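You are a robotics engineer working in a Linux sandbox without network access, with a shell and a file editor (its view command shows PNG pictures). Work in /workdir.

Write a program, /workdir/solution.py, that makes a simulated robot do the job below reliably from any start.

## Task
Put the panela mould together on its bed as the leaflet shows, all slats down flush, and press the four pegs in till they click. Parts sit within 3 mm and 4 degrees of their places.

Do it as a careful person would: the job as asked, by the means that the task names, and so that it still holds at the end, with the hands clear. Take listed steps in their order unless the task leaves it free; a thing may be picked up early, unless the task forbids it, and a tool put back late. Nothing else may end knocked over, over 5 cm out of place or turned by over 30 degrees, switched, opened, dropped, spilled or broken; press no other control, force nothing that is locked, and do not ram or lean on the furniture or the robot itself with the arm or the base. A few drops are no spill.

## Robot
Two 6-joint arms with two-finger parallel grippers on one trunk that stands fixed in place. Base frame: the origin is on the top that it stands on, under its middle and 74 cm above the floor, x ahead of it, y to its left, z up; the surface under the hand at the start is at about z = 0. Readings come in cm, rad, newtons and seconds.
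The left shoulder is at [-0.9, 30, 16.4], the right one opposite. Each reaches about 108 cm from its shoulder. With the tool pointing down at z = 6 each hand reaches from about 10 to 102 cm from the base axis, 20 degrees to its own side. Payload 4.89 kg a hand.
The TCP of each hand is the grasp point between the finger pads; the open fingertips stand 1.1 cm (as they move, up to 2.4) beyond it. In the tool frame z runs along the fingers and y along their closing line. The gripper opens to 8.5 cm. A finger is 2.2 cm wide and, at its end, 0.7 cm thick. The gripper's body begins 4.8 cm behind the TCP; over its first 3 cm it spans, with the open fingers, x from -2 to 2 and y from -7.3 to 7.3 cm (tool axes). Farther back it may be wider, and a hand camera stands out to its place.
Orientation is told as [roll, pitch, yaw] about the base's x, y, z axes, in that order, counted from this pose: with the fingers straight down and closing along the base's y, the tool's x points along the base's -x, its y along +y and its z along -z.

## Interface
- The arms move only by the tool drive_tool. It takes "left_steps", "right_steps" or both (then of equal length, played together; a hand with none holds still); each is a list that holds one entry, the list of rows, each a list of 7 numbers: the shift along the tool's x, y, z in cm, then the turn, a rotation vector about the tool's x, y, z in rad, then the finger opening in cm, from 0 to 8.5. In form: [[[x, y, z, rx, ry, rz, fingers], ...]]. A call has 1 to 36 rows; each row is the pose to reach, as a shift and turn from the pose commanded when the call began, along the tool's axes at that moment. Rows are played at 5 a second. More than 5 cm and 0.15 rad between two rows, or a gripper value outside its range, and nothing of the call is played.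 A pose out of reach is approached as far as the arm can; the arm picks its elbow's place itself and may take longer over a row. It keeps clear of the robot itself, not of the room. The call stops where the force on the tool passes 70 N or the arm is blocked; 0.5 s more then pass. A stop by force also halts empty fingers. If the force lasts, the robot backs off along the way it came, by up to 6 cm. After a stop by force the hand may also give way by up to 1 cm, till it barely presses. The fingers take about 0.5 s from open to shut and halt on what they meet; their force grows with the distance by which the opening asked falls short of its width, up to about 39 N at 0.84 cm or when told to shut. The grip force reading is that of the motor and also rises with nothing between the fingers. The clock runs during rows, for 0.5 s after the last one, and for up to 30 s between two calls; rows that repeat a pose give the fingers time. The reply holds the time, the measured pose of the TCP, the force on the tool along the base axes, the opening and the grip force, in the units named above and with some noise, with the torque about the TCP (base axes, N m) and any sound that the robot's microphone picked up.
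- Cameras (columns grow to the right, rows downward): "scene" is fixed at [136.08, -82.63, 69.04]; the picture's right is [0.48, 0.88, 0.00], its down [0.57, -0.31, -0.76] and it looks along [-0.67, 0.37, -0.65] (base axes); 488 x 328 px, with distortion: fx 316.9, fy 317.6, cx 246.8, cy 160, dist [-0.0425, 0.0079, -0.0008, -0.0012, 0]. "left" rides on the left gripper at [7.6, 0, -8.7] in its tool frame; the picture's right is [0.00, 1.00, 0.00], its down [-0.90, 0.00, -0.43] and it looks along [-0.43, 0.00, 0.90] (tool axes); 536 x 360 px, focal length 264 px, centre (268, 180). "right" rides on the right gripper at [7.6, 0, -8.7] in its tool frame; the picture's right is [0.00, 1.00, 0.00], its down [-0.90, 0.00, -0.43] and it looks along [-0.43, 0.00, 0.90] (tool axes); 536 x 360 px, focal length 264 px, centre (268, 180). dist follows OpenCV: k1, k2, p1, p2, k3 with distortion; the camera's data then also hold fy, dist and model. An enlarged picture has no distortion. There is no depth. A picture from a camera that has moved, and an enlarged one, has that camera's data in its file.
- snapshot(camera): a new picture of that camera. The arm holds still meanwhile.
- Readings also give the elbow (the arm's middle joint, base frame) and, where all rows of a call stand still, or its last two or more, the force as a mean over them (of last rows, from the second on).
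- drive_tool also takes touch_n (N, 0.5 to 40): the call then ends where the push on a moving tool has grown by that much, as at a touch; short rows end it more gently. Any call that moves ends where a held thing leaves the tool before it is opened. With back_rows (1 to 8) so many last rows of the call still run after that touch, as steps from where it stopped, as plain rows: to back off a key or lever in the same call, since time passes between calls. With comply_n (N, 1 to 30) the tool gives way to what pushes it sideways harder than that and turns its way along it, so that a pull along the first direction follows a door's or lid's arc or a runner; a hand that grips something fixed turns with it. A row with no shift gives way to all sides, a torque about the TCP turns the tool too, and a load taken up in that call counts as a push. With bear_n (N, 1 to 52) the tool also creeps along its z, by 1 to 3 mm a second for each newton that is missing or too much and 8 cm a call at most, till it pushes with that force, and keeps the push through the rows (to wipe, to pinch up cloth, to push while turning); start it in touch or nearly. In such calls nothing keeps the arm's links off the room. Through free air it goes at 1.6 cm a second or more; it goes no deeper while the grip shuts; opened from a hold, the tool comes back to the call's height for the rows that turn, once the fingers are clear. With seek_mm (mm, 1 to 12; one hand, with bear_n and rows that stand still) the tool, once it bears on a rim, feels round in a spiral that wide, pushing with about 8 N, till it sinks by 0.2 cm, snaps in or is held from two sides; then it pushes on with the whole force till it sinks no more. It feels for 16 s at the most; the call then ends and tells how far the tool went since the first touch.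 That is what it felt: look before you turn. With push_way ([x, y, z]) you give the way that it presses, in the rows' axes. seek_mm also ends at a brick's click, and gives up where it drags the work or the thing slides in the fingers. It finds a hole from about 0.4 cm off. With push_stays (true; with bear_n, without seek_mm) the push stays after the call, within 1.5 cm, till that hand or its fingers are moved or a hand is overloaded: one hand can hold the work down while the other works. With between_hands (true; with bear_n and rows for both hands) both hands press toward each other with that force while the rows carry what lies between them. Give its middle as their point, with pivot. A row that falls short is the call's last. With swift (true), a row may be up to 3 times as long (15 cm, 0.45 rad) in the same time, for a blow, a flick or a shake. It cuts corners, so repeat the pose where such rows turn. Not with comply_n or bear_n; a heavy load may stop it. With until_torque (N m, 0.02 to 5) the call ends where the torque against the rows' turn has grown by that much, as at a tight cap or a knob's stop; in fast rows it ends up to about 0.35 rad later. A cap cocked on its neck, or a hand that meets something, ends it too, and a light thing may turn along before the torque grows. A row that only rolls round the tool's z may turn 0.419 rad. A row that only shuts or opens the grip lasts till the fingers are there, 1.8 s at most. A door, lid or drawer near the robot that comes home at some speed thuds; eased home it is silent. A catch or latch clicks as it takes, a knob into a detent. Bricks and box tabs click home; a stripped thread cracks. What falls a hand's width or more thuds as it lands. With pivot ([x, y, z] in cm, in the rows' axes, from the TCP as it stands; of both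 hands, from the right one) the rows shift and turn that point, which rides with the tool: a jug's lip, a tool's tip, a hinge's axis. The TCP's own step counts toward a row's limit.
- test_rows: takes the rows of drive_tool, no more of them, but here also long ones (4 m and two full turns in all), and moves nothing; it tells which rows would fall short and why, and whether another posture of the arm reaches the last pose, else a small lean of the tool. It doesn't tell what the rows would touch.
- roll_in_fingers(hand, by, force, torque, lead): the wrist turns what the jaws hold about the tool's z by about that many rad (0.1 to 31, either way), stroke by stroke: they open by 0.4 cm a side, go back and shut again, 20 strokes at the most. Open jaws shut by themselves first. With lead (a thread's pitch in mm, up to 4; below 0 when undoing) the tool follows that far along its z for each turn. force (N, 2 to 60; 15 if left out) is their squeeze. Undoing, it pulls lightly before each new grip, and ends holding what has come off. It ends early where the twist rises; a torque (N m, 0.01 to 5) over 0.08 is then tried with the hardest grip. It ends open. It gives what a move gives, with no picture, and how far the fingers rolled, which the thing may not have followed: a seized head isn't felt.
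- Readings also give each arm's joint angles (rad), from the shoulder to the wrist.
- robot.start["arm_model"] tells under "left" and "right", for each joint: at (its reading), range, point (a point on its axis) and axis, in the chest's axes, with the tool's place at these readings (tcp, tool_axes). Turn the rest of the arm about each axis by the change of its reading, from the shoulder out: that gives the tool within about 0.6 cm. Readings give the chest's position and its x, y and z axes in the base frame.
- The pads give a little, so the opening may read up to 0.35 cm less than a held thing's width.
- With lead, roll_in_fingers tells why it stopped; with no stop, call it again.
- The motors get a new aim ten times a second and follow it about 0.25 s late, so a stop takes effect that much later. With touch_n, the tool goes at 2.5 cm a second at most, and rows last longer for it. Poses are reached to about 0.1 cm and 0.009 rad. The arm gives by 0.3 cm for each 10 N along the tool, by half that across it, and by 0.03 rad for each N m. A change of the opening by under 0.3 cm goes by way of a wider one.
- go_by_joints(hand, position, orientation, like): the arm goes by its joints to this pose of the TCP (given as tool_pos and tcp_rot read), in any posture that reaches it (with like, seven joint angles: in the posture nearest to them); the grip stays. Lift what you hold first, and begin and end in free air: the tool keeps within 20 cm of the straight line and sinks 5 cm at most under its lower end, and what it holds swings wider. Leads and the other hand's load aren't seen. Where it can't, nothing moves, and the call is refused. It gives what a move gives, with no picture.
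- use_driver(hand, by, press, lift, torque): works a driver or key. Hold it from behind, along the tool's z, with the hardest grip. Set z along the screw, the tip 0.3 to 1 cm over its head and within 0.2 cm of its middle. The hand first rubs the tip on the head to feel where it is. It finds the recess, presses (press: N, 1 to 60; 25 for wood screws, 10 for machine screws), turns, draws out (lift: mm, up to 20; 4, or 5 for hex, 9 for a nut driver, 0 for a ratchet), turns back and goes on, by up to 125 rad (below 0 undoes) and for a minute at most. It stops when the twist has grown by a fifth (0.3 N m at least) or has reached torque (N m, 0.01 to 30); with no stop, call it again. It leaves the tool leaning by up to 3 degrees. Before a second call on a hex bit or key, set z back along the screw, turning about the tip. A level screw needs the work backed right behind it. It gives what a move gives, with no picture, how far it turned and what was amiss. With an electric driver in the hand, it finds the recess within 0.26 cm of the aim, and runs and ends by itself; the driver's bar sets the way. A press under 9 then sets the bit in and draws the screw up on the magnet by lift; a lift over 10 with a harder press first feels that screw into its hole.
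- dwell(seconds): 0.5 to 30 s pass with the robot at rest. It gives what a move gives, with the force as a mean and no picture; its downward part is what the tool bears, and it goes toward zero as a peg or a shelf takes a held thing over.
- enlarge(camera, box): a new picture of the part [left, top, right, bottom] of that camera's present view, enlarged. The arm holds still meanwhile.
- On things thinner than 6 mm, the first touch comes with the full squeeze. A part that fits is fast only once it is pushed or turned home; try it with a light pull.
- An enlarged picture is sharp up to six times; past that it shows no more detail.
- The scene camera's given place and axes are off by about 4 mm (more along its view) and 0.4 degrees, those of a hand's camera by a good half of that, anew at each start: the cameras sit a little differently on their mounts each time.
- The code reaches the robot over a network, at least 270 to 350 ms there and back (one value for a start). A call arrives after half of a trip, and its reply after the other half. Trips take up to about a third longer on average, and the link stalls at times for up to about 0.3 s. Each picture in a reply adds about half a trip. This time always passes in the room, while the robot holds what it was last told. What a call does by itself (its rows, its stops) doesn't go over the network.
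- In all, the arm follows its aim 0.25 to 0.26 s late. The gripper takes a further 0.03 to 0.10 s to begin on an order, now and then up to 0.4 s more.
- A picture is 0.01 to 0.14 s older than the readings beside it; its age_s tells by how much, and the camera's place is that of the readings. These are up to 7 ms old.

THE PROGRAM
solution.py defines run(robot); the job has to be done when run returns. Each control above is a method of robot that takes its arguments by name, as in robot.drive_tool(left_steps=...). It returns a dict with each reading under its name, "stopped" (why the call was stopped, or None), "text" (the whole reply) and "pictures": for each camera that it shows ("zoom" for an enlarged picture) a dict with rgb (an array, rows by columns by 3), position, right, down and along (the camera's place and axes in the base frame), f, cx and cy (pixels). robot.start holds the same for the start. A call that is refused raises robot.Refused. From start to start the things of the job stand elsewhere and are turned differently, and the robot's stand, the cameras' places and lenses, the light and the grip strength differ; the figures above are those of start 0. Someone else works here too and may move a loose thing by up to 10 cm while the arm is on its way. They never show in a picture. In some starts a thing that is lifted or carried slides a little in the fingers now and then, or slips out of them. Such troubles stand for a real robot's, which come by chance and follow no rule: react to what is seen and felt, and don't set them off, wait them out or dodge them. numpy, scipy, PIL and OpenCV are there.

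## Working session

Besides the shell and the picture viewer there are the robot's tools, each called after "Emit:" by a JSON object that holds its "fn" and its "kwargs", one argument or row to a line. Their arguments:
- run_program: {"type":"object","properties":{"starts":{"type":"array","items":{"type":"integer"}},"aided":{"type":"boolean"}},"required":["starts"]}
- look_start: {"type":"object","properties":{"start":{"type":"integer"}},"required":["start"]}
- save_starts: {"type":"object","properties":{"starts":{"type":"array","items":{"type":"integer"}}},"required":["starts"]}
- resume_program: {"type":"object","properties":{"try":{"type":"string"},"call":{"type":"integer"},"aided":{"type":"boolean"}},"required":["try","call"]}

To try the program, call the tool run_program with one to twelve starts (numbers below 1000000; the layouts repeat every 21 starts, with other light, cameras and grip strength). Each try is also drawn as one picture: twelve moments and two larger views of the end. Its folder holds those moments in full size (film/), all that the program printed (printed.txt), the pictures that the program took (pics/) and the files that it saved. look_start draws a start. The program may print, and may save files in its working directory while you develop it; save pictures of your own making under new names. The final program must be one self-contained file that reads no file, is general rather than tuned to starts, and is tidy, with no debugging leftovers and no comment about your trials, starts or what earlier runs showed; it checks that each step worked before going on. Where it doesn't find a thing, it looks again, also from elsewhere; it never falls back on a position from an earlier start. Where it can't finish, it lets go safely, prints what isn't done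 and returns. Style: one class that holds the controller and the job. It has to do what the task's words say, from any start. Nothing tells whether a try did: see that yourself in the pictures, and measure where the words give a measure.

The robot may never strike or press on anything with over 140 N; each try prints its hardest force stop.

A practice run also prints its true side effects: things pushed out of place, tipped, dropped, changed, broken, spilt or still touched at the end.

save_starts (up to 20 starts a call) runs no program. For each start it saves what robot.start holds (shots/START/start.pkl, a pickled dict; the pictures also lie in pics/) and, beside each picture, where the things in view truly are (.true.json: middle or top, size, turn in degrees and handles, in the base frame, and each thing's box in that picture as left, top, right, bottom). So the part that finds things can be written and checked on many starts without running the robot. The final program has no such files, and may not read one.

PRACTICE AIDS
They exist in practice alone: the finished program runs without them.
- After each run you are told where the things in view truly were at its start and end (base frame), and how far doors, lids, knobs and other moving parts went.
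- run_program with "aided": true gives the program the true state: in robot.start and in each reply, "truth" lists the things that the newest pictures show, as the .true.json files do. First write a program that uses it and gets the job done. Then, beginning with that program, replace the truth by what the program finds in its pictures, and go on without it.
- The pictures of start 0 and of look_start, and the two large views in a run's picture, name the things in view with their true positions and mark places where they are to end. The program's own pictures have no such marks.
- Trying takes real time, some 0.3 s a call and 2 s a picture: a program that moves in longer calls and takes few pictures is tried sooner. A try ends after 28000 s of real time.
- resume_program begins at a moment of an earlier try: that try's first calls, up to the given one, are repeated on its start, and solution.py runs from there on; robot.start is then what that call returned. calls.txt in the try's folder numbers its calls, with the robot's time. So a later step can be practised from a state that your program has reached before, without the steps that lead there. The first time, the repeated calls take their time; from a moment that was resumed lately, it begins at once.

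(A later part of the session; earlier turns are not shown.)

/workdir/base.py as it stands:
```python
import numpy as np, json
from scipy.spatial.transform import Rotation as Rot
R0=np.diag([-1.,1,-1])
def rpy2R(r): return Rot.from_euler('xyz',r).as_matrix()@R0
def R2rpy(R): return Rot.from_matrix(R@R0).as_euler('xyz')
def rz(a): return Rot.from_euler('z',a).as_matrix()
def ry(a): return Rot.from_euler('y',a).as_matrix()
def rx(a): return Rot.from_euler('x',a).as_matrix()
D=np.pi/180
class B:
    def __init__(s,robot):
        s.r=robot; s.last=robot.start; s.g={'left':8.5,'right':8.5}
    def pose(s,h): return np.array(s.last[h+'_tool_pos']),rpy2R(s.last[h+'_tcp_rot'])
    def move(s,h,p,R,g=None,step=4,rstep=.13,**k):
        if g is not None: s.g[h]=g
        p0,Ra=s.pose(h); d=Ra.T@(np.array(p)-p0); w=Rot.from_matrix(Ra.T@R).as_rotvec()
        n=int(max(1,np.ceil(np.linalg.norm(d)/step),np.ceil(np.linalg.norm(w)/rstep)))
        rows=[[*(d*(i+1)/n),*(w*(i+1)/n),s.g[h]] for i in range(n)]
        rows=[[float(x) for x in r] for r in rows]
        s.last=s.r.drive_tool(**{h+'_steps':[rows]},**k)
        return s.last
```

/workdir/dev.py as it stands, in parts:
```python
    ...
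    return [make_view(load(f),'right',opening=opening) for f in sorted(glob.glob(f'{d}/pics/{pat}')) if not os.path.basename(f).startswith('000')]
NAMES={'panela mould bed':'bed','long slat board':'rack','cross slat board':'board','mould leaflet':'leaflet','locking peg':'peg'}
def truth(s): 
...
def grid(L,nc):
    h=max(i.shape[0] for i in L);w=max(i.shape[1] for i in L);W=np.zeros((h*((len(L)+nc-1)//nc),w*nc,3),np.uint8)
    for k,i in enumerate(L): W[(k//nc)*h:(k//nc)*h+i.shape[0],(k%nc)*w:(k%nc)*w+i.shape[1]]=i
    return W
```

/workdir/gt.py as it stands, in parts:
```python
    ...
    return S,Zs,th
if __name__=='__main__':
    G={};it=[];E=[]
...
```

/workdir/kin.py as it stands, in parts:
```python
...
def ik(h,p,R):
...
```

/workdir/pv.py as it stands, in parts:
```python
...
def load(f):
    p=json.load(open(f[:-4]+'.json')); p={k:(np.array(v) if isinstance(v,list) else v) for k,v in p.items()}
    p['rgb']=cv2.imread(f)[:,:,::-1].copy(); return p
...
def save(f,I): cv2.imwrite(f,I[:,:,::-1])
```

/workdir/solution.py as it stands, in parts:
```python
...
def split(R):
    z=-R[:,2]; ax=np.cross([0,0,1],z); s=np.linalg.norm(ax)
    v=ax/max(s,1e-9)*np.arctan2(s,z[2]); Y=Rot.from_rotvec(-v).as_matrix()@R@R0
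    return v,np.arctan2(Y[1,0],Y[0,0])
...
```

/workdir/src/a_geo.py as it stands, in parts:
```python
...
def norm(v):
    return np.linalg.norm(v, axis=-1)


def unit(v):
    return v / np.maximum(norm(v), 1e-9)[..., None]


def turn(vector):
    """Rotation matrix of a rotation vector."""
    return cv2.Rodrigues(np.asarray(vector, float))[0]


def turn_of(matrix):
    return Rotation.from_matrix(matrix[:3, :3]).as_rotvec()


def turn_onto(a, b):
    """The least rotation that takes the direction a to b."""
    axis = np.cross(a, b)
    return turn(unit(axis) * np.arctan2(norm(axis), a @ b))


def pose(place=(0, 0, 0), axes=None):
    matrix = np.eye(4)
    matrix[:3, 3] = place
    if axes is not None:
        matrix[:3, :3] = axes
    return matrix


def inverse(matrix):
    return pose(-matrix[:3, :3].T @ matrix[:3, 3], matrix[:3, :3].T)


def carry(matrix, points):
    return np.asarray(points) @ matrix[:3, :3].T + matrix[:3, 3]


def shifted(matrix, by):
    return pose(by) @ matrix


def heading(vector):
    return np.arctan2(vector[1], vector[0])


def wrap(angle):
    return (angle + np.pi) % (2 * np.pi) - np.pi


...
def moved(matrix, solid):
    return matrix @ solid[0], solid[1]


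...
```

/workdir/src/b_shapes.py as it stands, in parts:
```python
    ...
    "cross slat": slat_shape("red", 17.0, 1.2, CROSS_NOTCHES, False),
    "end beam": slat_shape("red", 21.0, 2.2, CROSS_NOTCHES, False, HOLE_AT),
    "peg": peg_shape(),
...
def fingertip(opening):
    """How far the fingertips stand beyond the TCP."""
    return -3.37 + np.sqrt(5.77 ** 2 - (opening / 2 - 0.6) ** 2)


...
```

View /workdir/start0/pics/000_scene.png

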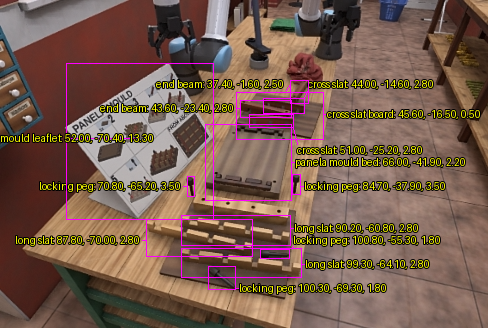

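```bash
cd /workdir && cat > plan.py <<'EOF'
from dev import *
import pickle
G=pickle.load(open('gt.pkl','rb'))
COL={'bed':(120,120,120),'rack':(200,180,130),'board':(90,90,90),'leaflet':(255,255,255),'long slat':(255,230,60),'cross slat':(255,80,80),'end beam':(255,120,255),'peg':(0,255,255)}
def plan(things,k=4,label=''):
    I=np.zeros((int(85*k),int(140*k),3),np.uint8)
    def px(P): 
        a=(P[...,0]-P[...,1])/2**.5;b=(P[...,0]+P[...,1])/2**.5
        return np.stack([a*k,(45-b)*k],-1)
    cv2.rectangle(I,(0,int(5*k)),(int(129*k),int(85*k)),(40,30,20),-1)
    c=px(np.array([6,-42.]))
    for r in (92,100): cv2.circle(I,tuple(c.astype(int)),r*k,(0,90,0))
    c=px(np.array([6,42.]))
    for r in (92,): cv2.circle(I,tuple(c.astype(int)),r*k,(0,0,160))
    for kind,p in sorted(things,key=lambda t:t[0] in PARTS):
        for f,h in zip(*moved(p,SHAPES[kind].solid)):
            H=cv2.convexHull((px(carry(f,CORNERS*h))*16).astype(np.int32))
            if kind in PARTS: cv2.fillConvexPoly(I,H,COL[kind],cv2.LINE_AA,4)
            else: cv2.polylines(I,[H],True,COL[kind],1,cv2.LINE_AA,4)
        if kind in PARTS:
            t=np.arccos(np.clip(p[2,2],-1,1))/DEG
            if t>3: cv2.putText(I,'%d'%t,tuple((px(p[:3,3])+(5,-4)).astype(int)),0,.4,(0,255,0))
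    cv2.putText(I,label,(5,15),0,.5,(255,255,255))
    return I
if __name__=='__main__':
    L=[plan([(k,p) for k,p,t in G[s][1]],4,str(s)) for s in range(21)]
    save('v/plan0.png',grid(L[:12],3)); save('v/plan1.png',grid(L[12:],3))
EOF
python plan.py
```

```text
(no output)
```

View /workdir/v/plan0.png

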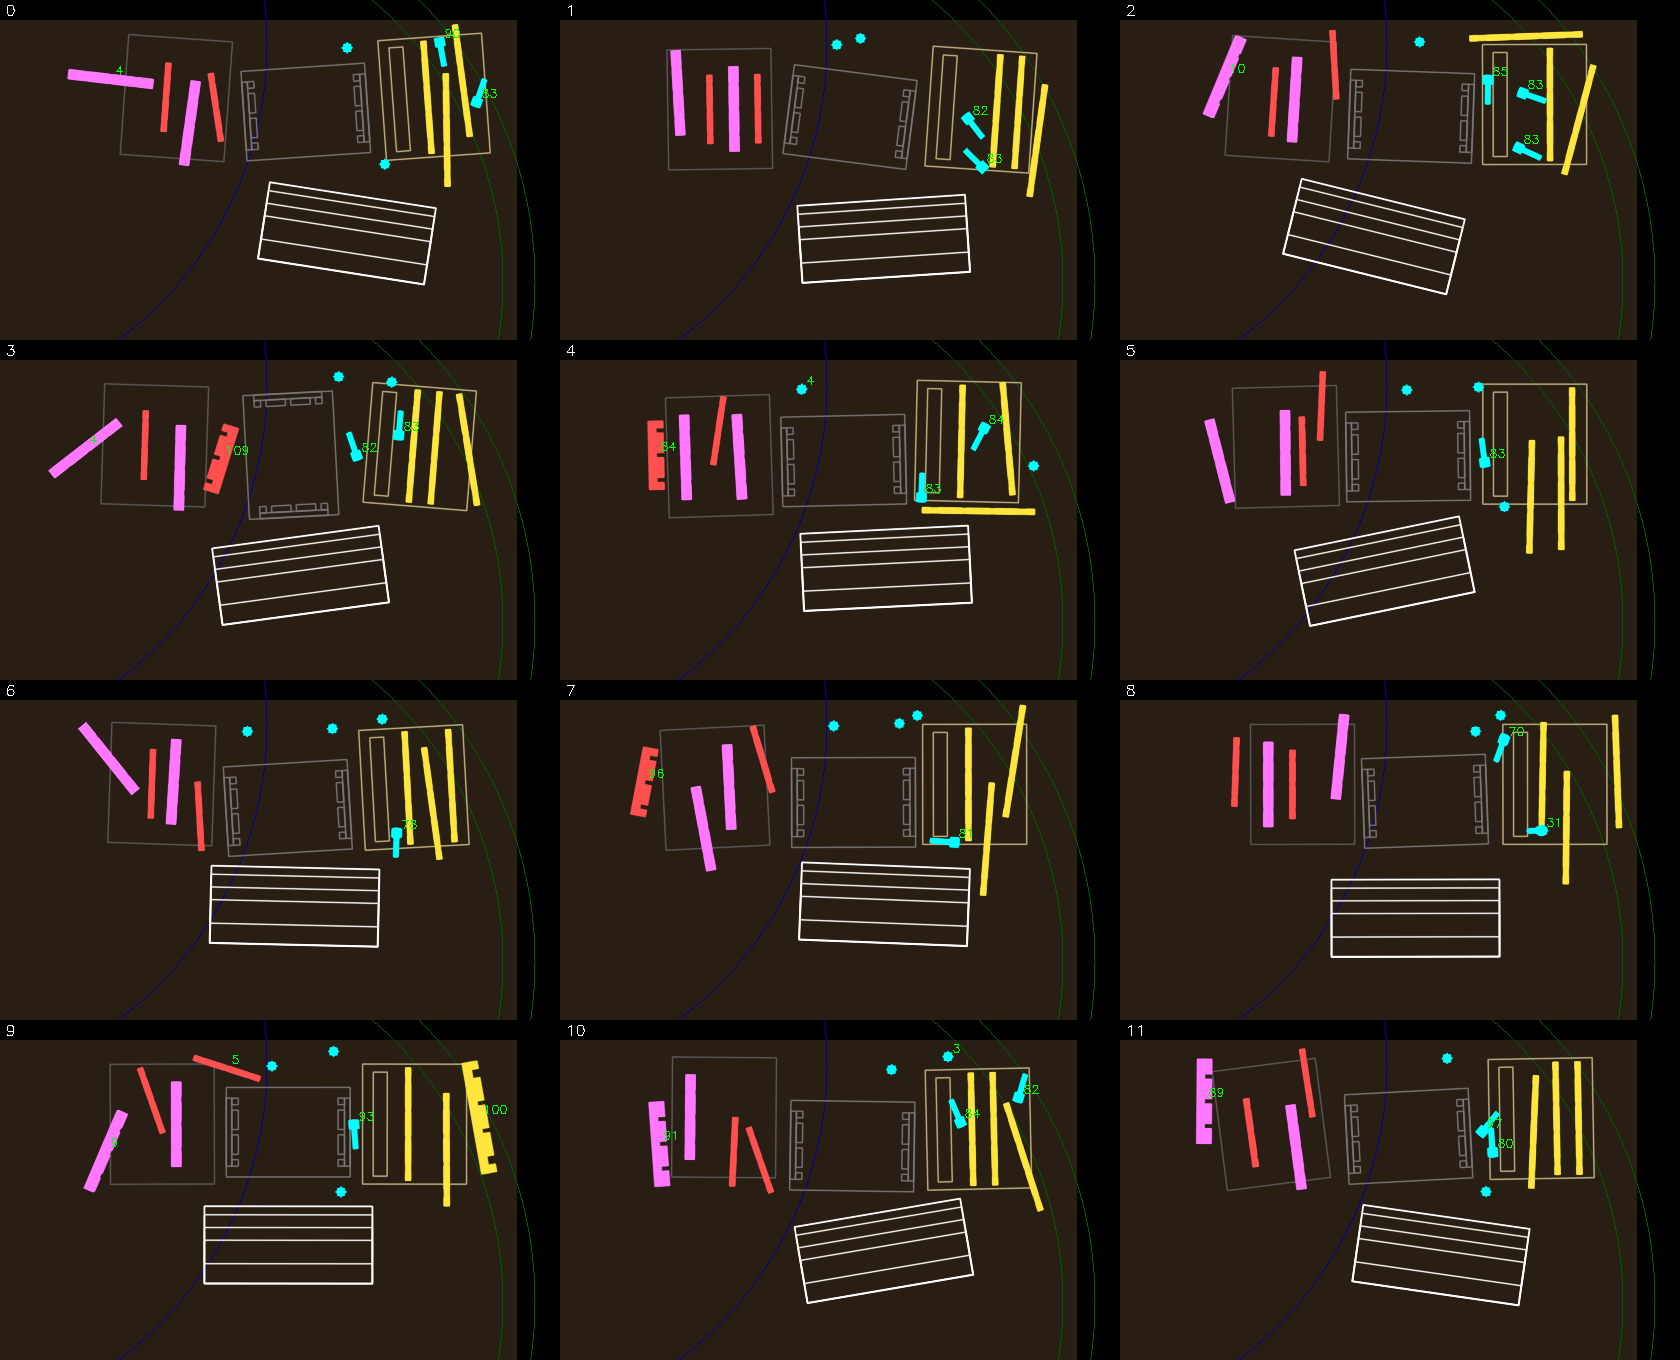

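View /workdir/v/plan1.png

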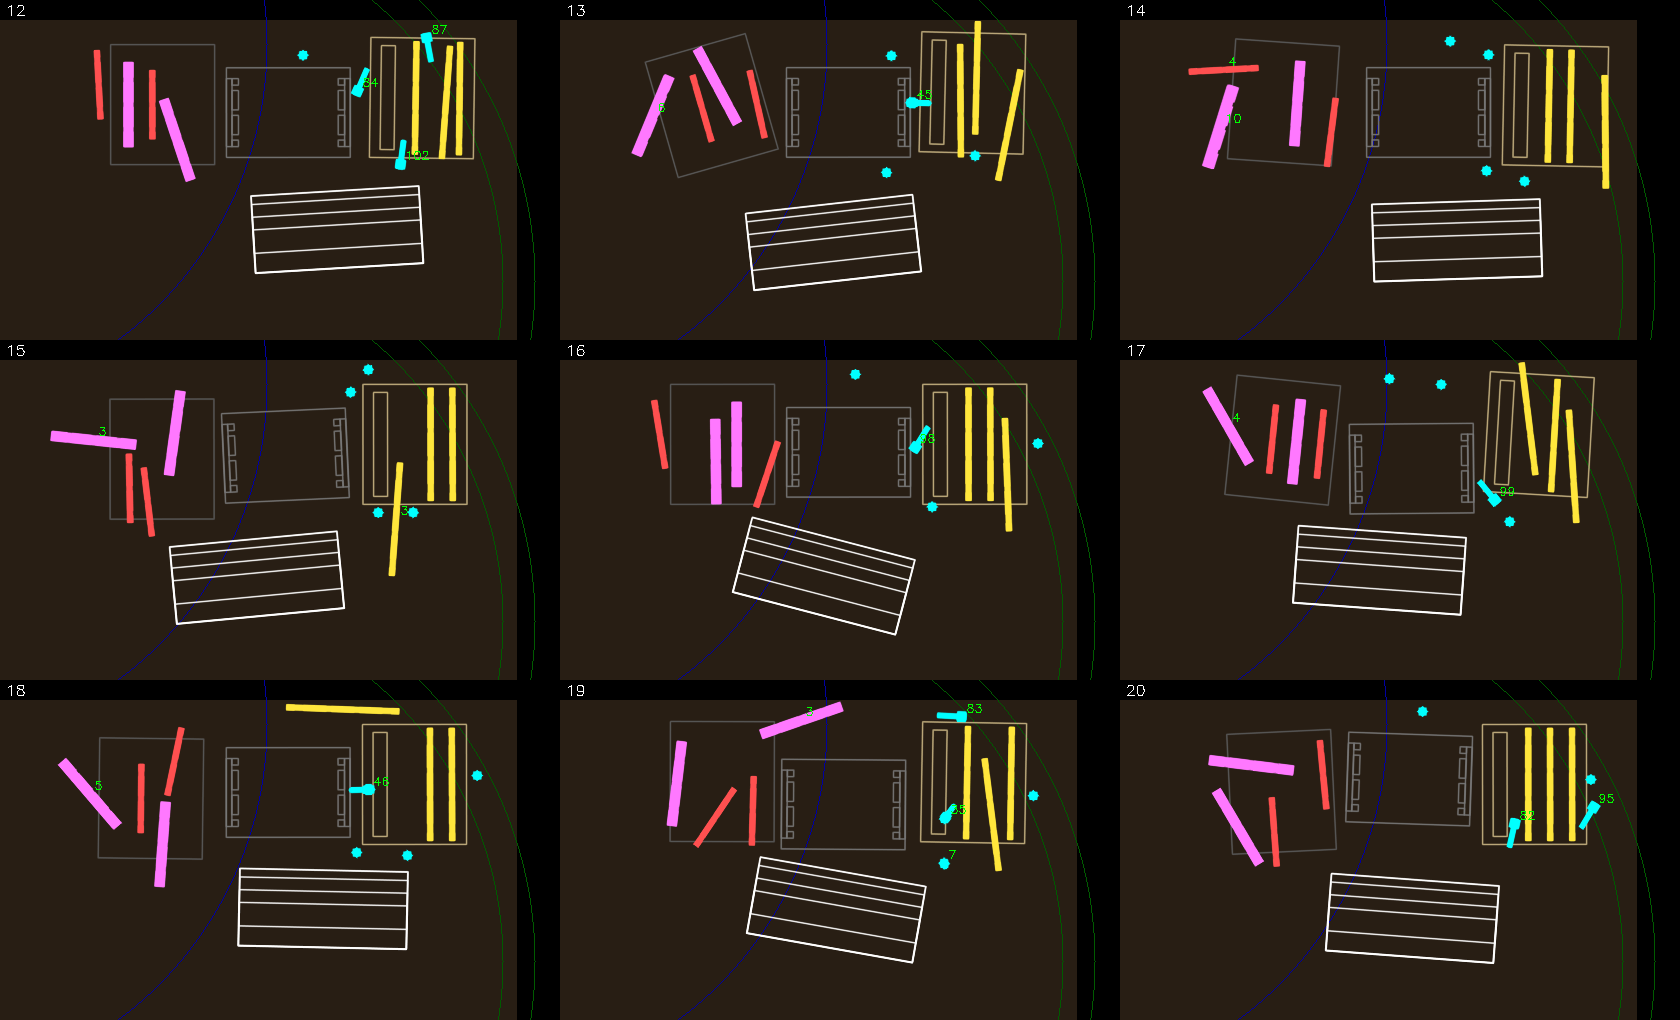

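```bash
cd /workdir && python - <<'EOF'
import pickle,numpy as np
np.set_printoptions(precision=2,suppress=True,linewidth=160)
P=[]
for s in range(21):
    S=pickle.load(open(f'shots/{s}/start.pkl','rb'))
    m=S['arm_model']['right'];P.append([*m['point'][0],*S['chest position']])
print(np.ptp(P,axis=0),P[0]); print([k for k in S]); print(m)
G=pickle.load(open('gt.pkl','rb'))
for k,p,t in G[14][1]: print(k,p[:3,3],t[:3,3],p[:3,0],p[:3,2])
EOF
cat > src/d_arm.py <<'EOF'


# ---------------------------------------------------------------- the arms
# The figures are those of the right arm; the left one is its mirror image.

SHOULDER = np.array([6.0, -42.0, 16.4])
UPPER_ARM, FOREARM, UPPER_ARM_SIDE, WRIST_SIDE, WRIST_DROP, HAND_LENGTH = 42.5, 39.2, 13.8, 13.4, 10.0, 24.2
JOINT_RANGES = np.array([(-2.9, 2.9), (-1.6, 1.9), (0.3, 2.8), (-1.05, 4.65), (0.35, 2.8), (-2.95, 2.95)])
MIRROR = {"right": np.array([1, 1, 1]), "left": np.array([1, -1, 1])}
ARM_RADIUS = 6.0


def dot(a, b):
    return (a * b).sum(axis=-1)


def arm_at(hand, tools):
    """For each pose of the tool: the joint angles, and points along the middle of the arm."""
    x, y, z, place = np.moveaxis(tools[:, :3] * MIRROR[hand][:, None], 2, 0)
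    wrist = place - HAND_LENGTH * z - SHOULDER
    pan = np.arctan2(wrist[:, 1], wrist[:, 0]) - np.arcsin(WRIST_SIDE / np.maximum(norm(wrist[:, :2]), WRIST_SIDE))
    ahead = np.stack([np.cos(pan), np.sin(pan), 0 * pan], axis=1)
    side = np.cross(Z, ahead)
    drop = unit(np.cross(z, side))
    out, up = dot(wrist - WRIST_DROP * drop, ahead), (wrist - WRIST_DROP * drop)[:, 2]
    bend = np.arccos(np.clip((out ** 2 + up ** 2 - UPPER_ARM ** 2 - FOREARM ** 2) / (2 * UPPER_ARM * FOREARM), -1, 1))
    lift = np.arctan2(out, up) - np.arctan2(FOREARM * np.sin(bend), UPPER_ARM + FOREARM * np.cos(bend))
    nod = wrap(lift + bend + np.pi / 2 - np.arctan2(dot(drop, ahead), drop[:, 2]) - 1.8) + 1.8
    roll = np.arctan2(MIRROR[hand][1] * dot(drop, y), -dot(drop, x))
    joints = np.stack([pan, lift, bend, nod, np.arccos(np.clip(dot(z, side), -1, 1)), roll], axis=1)
    elbow = UPPER_ARM * (np.sin(lift)[:, None] * ahead + np.cos(lift)[:, None] * Z)
    knuckle = wrist - WRIST_DROP * drop
    chain = [UPPER_ARM_SIDE * side, elbow + UPPER_ARM_SIDE * side, elbow, knuckle - WRIST_SIDE * side, knuckle,
             wrist, wrist + 9 * z]
    spine = [a + share * (b - a) for a, b, count in zip(chain, chain[1:], (9, 3, 10, 3, 3, 3))
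             for share in np.arange(1, count + 1) / count]
    return joints, (np.stack(spine, axis=1) + SHOULDER) * MIRROR[hand]


def within_range(joints):
    return ((joints > JOINT_RANGES[:, 0]) & (joints < JOINT_RANGES[:, 1])).all(axis=-1)


def reachable(hand, tools):
    return within_range(arm_at(hand, tools)[0])


def stance(hand, tool):
    """A pose as place, lean and yaw, with the yaw counted on as far as the wrist is wound."""
    lean = turn_of(turn_onto(-Z, tool[:3, 2]))
    yaw = heading((turn(-lean) @ tool[:3, :3] @ DOWN)[:, 0])
    joints = arm_at(hand, tool[None])[0][0]
    wound = MIRROR[hand][1] * (joints[0] - joints[5])
    return np.array([*tool[:3, 3], *lean[:2], wound + wrap(yaw - wound)])


def path_through(hand, tools, step=3.5):
    """Poses along straight lines through the given ones, close enough together to be rows."""
    keys = [stance(hand, tool) for tool in tools]
    stances = []
    for a, b in zip(keys, keys[1:]):
        rows = max(norm(b[:3] - a[:3]) / step, (norm(b[3:5] - a[3:5]) + abs(b[5] - a[5])) / 0.135)
        stances += list(np.linspace(a, b, int(rows) + 2)[1:])
    stances = np.array(stances)
    path = np.tile(np.eye(4), (len(stances), 1, 1))
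    path[:, :3, 3] = stances[:, :3]
    turns = Rotation.from_rotvec(stances[:, 3:] * (1, 1, 0)) * Rotation.from_rotvec(stances[:, 3:] * Z)
    path[:, :3, :3] = turns.as_matrix() @ DOWN
    return path


def looking_at(target, away, bearing, dip):
    """The tool's pose that has its camera look at target from that far away."""
    along = np.array([np.cos(bearing) * np.cos(dip), np.sin(bearing) * np.cos(dip), -np.sin(dip)])
    right = np.array([-np.sin(bearing), np.cos(bearing), 0])
    return pose(target - away * along, np.array([right, np.cross(along, right), along]).T) @ inverse(CAMERA)
EOF
python - <<'EOF'
exec(open('/workdir/dev.py').read())
import kin
for h in ('left','right'):
  for i in range(3):
    T=looking_at(np.array([60,-10.,0]),30,np.random.uniform(-3,3),np.random.uniform(.6,1.5))
    print(arm_at(h,T[None])[0][0]-np.delete(kin.ik(h,T[:3,3],T[:3,:3]),2),np.abs(path_through(h,[T,T])[-1]-T).max(),np.linalg.det(T))
EOF
```

```text
[0.   0.   0.   0.04 0.04 0.04] [6.0, -42.0, 0.0, 0.0, -0.0, 16.4]
['stopped', 'text', 'time_s', 'left_tool_pos', 'left_tcp_rot', 'left_ft_force', 'left_wrist_torque', 'left_gripper_width', 'left_grip_force', 'left_joint angles', 'left_elbow', 'right_tool_pos', 'right_tcp_rot', 'right_ft_force', 'right_wrist_torque', 'right_gripper_width', 'right_grip_force', 'right_joint angles', 'right_elbow', 'chest position', 'chest axes', 'pictures', 'arm_model']
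{'at': [-0.67021, -0.48887, 0.0, 2.11604, 1.62752, 1.57097, -0.67038], 'range': [[-2.96706, 2.96706], [-1.65806, 1.95477], [0.0, 0.0], [0.03491, 2.86234], [-1.15192, 4.76475], [-2.96706, 2.96706], [-3.05433, 3.05433]], 'point': [[6.0, -42.0, 0.0], [14.57, -31.18, 0.0], [14.57, -31.18, 0.0], [-9.21, -29.06, 37.53], [21.47, -53.36, 35.32], [29.35, -43.41, 35.32], [37.19, -49.63, 25.32]], 'axis': [[0.0, 0.0, 1.0], [0.6211, 0.7837, 0.0], [0.0, 0.0, 0.0], [0.6211, 0.7837, 0.0], [-0.6211, -0.7837, 0.0], [-0.7837, 0.6211, -0.0003], [0.0002, -0.0003, -1.0]], 'slides': [False, False, False, False, False, False, False], 'tcp': [37.2, -49.63, 11.12], 'tool_axes': [[-1.0, -0.0002, -0.0002], [-0.0002, 1.0, -0.0003], [0.0002, -0.0003, -1.0]]}
bed [ 66.48 -42.43  -0.  ] [ 66.5 -42.4   0. ] [-0.71  0.71  0.  ] [ 0. -0.  1.]
long slat [ 94.3  -77.11   2.86] [ 94.3 -77.1   2.8] [0.7  0.71 0.  ] [-0.03  0.03  1.  ]
long slat [ 92.67 -66.47   2.96] [ 92.7 -66.5   2.8] [-0.72 -0.69 -0.  ] [-0.01  0.    1.  ]
long slat [ 88.91 -62.54   2.92] [ 88.9 -62.5   2.8] [-0.72 -0.69 -0.  ] [-0.02  0.01  1.  ]
cross slat [ 45.78 -28.77   2.85] [ 45.8 -28.7   2.8] [0.79 0.61 0.  ] [-0.01  0.01  1.  ]
end beam [ 44.86 -17.66   2.89] [ 44.9 -17.6   2.8] [-0.76 -0.65 -0.  ] [-0.01  0.01  1.  ]
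cross slat [37.8   1.31  2.8 ] [37.9  1.3  2.6] [ 0.74 -0.67  0.08] [-0.06  0.05  1.  ]
end beam [27.19 -8.2   2.44] [27.2 -8.2  2.4] [0.88 0.47 0.05] [-0.12  0.13  0.98]
peg [ 71.3  -71.58   5.93] [ 71.4 -71.5   6. ] [1.   0.05 0.  ] [-0.    0.03  1.  ]
peg [ 82.92 -33.66   6.01] [ 82.9 -33.7   6. ] [ 1.   -0.    0.01] [-0.01 -0.01  1.  ]
peg [ 87.28 -42.85   6.02] [ 87.3 -42.8   6. ] [1.   0.   0.02] [-0.02 -0.02  1.  ]
peg [ 66.43 -63.     5.86] [ 66.5 -62.9   6. ] [ 1.    0.01 -0.  ] [0.   0.03 1.  ]
board [ 42.61 -15.02  -0.  ] [ 42.6 -15.    0. ] [0.75 0.66 0.  ] [ 0. -0.  1.]
leaflet [ 55.52 -63.06   0.  ] [ 55.68 -62.74   0.  ] [-0.73  0.68 -0.  ] [-0.  0.  1.]
rack [ 90.07 -63.71   0.  ] [ 90.  -63.6   0. ] [0.72 0.69 0.  ] [ 0. -0.  1.]
[ 0.  0.  0. -0.  0.  0.] 1.1102230246251565e-16 1.0000000000000002
[ 0.  0. -0.  0.  0.  0.] 1.1102230246251565e-16 1.0
[ 0. -0.  0.  0.  0. -0.] 2.220446049250313e-16 1.0000000000000002
[0. 0. 0. 0. 0. 0.] 1.1102230246251565e-16 1.0000000000000002
[ 0.  0.  0. -0.  0.  0.] 1.1102230246251565e-16 1.0000000000000002
[ 0. -0.  0.  0.  0.  0.] 1.942890293094024e-16 1.0
```

```bash
cd /workdir && cat > xp.py <<'EOF'
class XP:
    def __init__(s,robot):
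        s.robot=robot; s.state=dict(robot.start); s.opening={'left':8.5,'right':8.5}
    def call(s,control,**k):
        r=getattr(s.robot,control)(**k); s.state.update(r); return r
    def tool(s,h='right'):
        return pose(s.state[h+'_tool_pos'],Rotation.from_euler('xyz',s.state[h+'_tcp_rot']).as_matrix()@DOWN)
    def drive(s,tools,h='right',opening=None,step=3.5,rest=1,**k):
        if opening is not None: s.opening[h]=opening
        base=s.tool(h); path=list(path_through(h,[base]+list(tools),step)); path+=[path[-1]]*rest
        while path:
            c,path=path[:36],path[36:]
            rows=[[*map(float,(inverse(base)@t)[:3,3]),*map(float,turn_of(inverse(base)@t)),s.opening[h]] for t in c]
            r=s.call('drive_tool',**{h+'_steps':[rows]},**k); base=c[-1]
            if r['stopped']: print('   STOP',r['stopped']); break
        return r
    def grip(s,w,h='right'):
        s.opening[h]=w
        return s.call('drive_tool',**{h+'_steps':[[[0,0,0,0,0,0,w]]*2]})
    def say(s,tag,want=None,h='right'):
        t=s.tool(h); print(tag,'t',s.state['time_s'],'pos',np.round(t[:3,3],2),'' if want is None else ('err',np.round(t[:3,3]-want[:3,3],2).tolist(),np.round(turn_of(t@inverse(want))/DEG,2).tolist()),'F',s.state[h+'_ft_force'],'w',s.state[h+'_gripper_width'],s.state[h+'_grip_force'],[l for l in s.state['text'].split('\n') if 'sound' in l.lower() or 'click' in l.lower() or 'hear' in l.lower()])
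EOF
cat > exp1.py <<'EOF'
def grasp_top(s_,pitch,depth,flip,opening):
    ax=turn(pitch*Y)@(turn(np.pi*Z) if flip else np.eye(3))@DOWN
    tip=fingertip(opening); z=1.8-depth+1.1*abs(np.sin(pitch))
    return pose(np.array([s_,0,z])-tip*ax[:,2],ax)
def run(robot):
    b=XP(robot); up=lambda T,z:shifted(T,(0,0,z))
    P={}
    for k,p in GT: P.setdefault(k,[]).append(np.array(p))
    bed=P['bed'][0]
    b.drive([pose((38,38,36),DOWN)],'left')
    hub=pose((66,-42,25),turn(-.8*Z)@DOWN); b.drive([hub])
    def best(part,G,goal):
        C=[]
        for g,cost in G:
            for fl in (0,np.pi):
                T=np.array([part@g,up(part@g,10),goal@pose(axes=turn(fl*Z))@g])
                if reachable('right',T).all(): C.append((cost+.1*np.abs(arm_at('right',T)[0][:,5]).max(),g,T[0],T[2]))
        return min(C,key=lambda c:c[0])[1:]
    jobs=[('long slat',i,pose((0,y,5)),) for i,y in zip((2,1,0),LONG_AT)]+[('cross slat',i,pose((x,0,5),turn(np.pi/2*Z))) for i,x in enumerate(CROSS_AT)]+[('end beam',i,pose((x,0,5),turn(np.pi/2*Z))) for i,x in enumerate(BEAM_AT)]
    for k,i,goal in jobs:
        th=SHAPES[k].half[1]*2
        G=[(grasp_top(s_,p*DEG,2.8 if k=='long slat' else 1.9,f,th),abs(p)/15) for s_ in ((0,) if k=='long slat' else (-3.1,3.1)) for p in (0,-15,15,-30,30,-45,45) for f in (0,1)]
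        g,A,B=best(P[k][i],G,bed@goal)
        b.drive([up(A,10)],opening=th+1.6); b.drive([A],step=2,touch_n=8); b.say(k+' at',A); b.grip(0); b.say(' grip',A)
        b.drive([up(A,10)],step=2); b.say(' lifted'); b.drive([up(B,10),up(B,4.5)]); b.say(' above',up(B,4.5))
        robot.snapshot(camera='right')
        b.drive([up(B,4.5)]); b.say(' above',up(B,4.5))
        b.drive([up(B,-.3)],step=1,touch_n=8); b.say(' down',B)
        b.grip(th+1.2); b.say(' open',B); b.drive([up(B,10)],step=2)
    robot.snapshot(camera='right')
    for p,(x,y) in zip(P['peg'],product(BEAM_AT,HOLE_AT)):
        ax=turn((-45 if p[1,3]>-50 else -135)*DEG*Z)@DOWN
        A=pose(p[:3,3]+(0,0,fingertip(2)-1.2),ax); B=pose(carry(bed,(x,y,7.8+fingertip(2)-1.2)),ax)
        b.drive([pose((*b.tool()[:2,3],20),b.tool()[:3,:3]),up(A,12),up(A,5)],opening=4); b.drive([A],step=2); b.say('peg at',A); b.grip(0); b.say(' grip',A)
        b.drive([up(A,10),up(B,9),up(B,6)],step=2); b.drive([up(B,6)]); b.say(' above',up(B,6)); robot.snapshot(camera='right')
        b.drive([up(B,1)],step=1,touch_n=6); b.say(' down',B)
        b.grip(4); b.drive([up(B,8)]); robot.snapshot(camera='right'); b.grip(0)
        C=pose(carry(bed,(x,y,8.8+fingertip(0))),ax)
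        b.drive([up(C,-.3)],step=1,touch_n=3); b.say(' touch',C)
        for n in (8,15,25,35):
            r=b.drive([b.tool()],rest=4,bear_n=n); b.say(' bear %d'%n,C)
        print(r['text'])
        b.drive([up(C,8)])
    b.drive([looking_at(bed[:3,3],32,-45*DEG,70*DEG)],opening=8.5); robot.snapshot(camera='right')
EOF
cat > mkx.sh <<'EOF'
#!/bin/bash
# mkx.sh layout experiment.py
(cat src/[a-e]_*.py xp.py; python -c "
import pickle,numpy as np
G=pickle.load(open('gt.pkl','rb'))[$1]
print('MOUNT=np.array(%r)'%G[0].tolist())
print('GT=%r'%[(k,(t if abs(t[2,2])>.9999 else p).round(5).tolist()) for k,p,t in G[1]])"; cat $2) > solution.py
EOF
chmod +x mkx.sh; ./mkx.sh 14 exp1.py; python -c "import solution"
```

```text
(no output)
```

Emit:
{"fn": "run_program", "kwargs": {
  "starts": [14],
  "aided": true
}}

```text
start 14: the program ran to its end; ended at 334 s after 143 calls; force stops 0; side effects: none; picture: runs/010_start14/film.png
truly, at the start (base frame, cm): panela mould bed middle [66.5, -42.4, 2.2], turned 135.0 degrees; long slat middle [94.3, -77.1, 2.8], turned 46.0 degrees; long slat middle [92.7, -66.5, 2.8], turned -136.0 degrees; long slat middle [88.9, -62.5, 2.8], turned -136.0 degrees; cross slat middle [45.8, -28.7, 2.8], turned 38.0 degrees; end beam middle [44.9, -17.6, 2.8], turned -139.0 degrees; cross slat middle [37.9, 1.3, 2.6], turned -42.0 degrees; end beam middle [27.2, -8.2, 2.4], turned 28.0 degrees; locking peg middle [71.4, -71.5, 3.5], turned 147.0 degrees; locking peg middle [82.9, -33.7, 3.5], turned 66.0 degrees; locking peg middle [87.3, -42.8, 3.5], turned 4.0 degrees; locking peg middle [66.5, -62.9, 3.5], turned -113.0 degrees; mould leaflet middle [49.1, -69.8, 13.3], turned 137.0 degrees; cross slat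 board middle [42.6, -15.0, 0.5], turned 131.0 degrees; red t-shirt middle [22.7, 11.9, 3.5]
truly, at the end (base frame, cm): panela mould bed middle [66.5, -42.4, 2.2], turned 135.0 degrees; long slat middle [94.3, -77.1, 2.8], turned 46.0 degrees; long slat middle [92.5, -66.4, 2.8], turned -137.0 degrees; long slat middle [70.9, -38.1, 4.9], turned 135.0 degrees; cross slat middle [69.0, -44.8, 4.9], turned 45.0 degrees; end beam middle [74.3, -50.1, 4.9], turned -135.0 degrees; cross slat middle [38.2, 1.0, 2.6], turned -42.0 degrees; end beam middle [58.6, -34.7, 4.9], turned 45.0 degrees; locking peg middle [80.7, -43.8, 5.2], turned 147.0 degrees; locking peg middle [67.8, -56.6, 5.2], turned 66.0 degrees; locking peg middle [65.1, -28.2, 5.2], turned 3.0 degrees; locking peg middle [52.3, -41.1, 5.2], turned -115.0 degrees; mould leaflet middle [45.4, -65.5, 13.3], turned 132.0 degrees; cross slat board middle [42.6, -15.0, 0.5], turned 131.0 degrees; long slat board middle [90.0, -63.6, 2.3], turned 134.0 degrees; red t-shirt middle [22.7, 11.9, 3.5]
83, -41.09, 55.76]
right joints allow a turn about the tool's z of: [2.269, -3.84]
chest position: [0.0, 0.01, 16.4]
chest axes: [[1.0, 0.0, 0.0007], [0.0, 1.0, -0.0003], [-0.0007, 0.0003, 1.0]]
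hardest press of base, trunk or arm so far: 76 N
stops so far: 1
peg at t 299.0 pos [ 66.63 -62.8    7.24] ('err', [0.13, 0.1, 0.05], [-0.04, -0.2, 0.01]) F [-0.8, 0.1, 0.6] w 3.99 0.0 []
 grip t 300.6 pos [ 66.63 -62.81   7.26] ('err', [0.13, 0.09, 0.07], [-0.04, -0.2, 0.01]) F [-0.4, 0.4, 0.2] w 1.97 31.4 []
 above t 307.2 pos [ 52.25 -41.09  15.02] ('err', [-0.04, -0.03, 0.03], [-0.16, 0.16, 0.01]) F [-0.3, -0.3, 0.1] w 1.97 31.6 []
 down t 311.0 pos [ 52.23 -41.05  10.  ] ('err', [-0.06, 0.01, 1.01], [0.0, -0.41, 0.01]) F [2.2, 2.3, 0.8] w 1.97 31.6 []
   STOP stopped in row 7 (right hand): the force on the tool changed by as much as was asked; the commanded pose now lies on the row's line, as far along as the tool got
 touch t 319.9 pos [ 52.42 -41.14  12.08] ('err', [0.13, -0.08, 0.91], [0.08, 0.08, 0.01]) F [-0.3, 0.4, -0.3] w 0.03 23.3 []
 bear 8 t 321.7 pos [ 52.43 -41.2   11.99] ('err', [0.14, -0.14, 0.82], [0.08, -0.24, 0.01]) F [0.5, 0.4, 7.4] w 0.03 21.8 []
 bear 15 t 323.7 pos [ 52.43 -41.16  11.31] ('err', [0.14, -0.1, 0.14], [0.08, -0.24, 0.01]) F [0.3, 0.2, 7.9] w 0.03 22.8 []
 bear 25 t 325.6 pos [ 52.49 -41.18  11.08] ('err', [0.2, -0.12, -0.09], [0.0, -0.16, 0.01]) F [-5.8, 2.0, 26.4] w 0.03 21.8 ['heard: snap']
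 bear 35 t 327.6 pos [ 52.51 -41.18  11.08] ('err', [0.22, -0.12, -0.09], [-0.0, -0.16, -0.1]) F [-6.9, 2.4, 33.7] w 0.03 22.1 []
time_s: 327.6
left_tool_pos: [37.92, 37.91, 35.94]
left_tcp_rot: [0.0, 0.0, 0.0]
left_ft_force: [-0.3, 0.7, 0.4]
left_mean force: [-0.05, 0.25, -0.07]
left_wrist_torque: [0.03, -0.01, 0.0]
left_gripper_width: 8.51
left_grip_force: 0.1
left_joint angles: [-0.302, -0.476, 0.0, 1.894, 1.419, 1.571, -0.3]
left_elbow: [-12.67, 35.67, 54.08]
right_tool_pos: [52.51, -41.18, 11.08]
right_tcp_rot: [0.002, 0.002, -2.358]
right_ft_force: [-6.9, 2.4, 33.7]
right_mean force: [-7.01, 2.17, 33.62]
right_wrist_torque: [0.05, 0.25, -0.02]
right_gripper_width: 0.03
right_grip_force: 22.1
right_joint angles: [-0.276, 0.075, 0.0, 2.142, 2.218, 1.571, 2.082]
right_elbow: [9.46, -42.01, 58.96]
right joints allow a turn about the tool's z of: [0.873, -5.061]
chest position: [0.0, 0.02, 16.4]
chest axes: [[1.0, 0.0, 0.0006], [0.0, 1.0, -0.0005], [-0.0006, 0.0005, 1.0]]
hardest press of base, trunk or arm so far: 76 N
stops so far: 1
```

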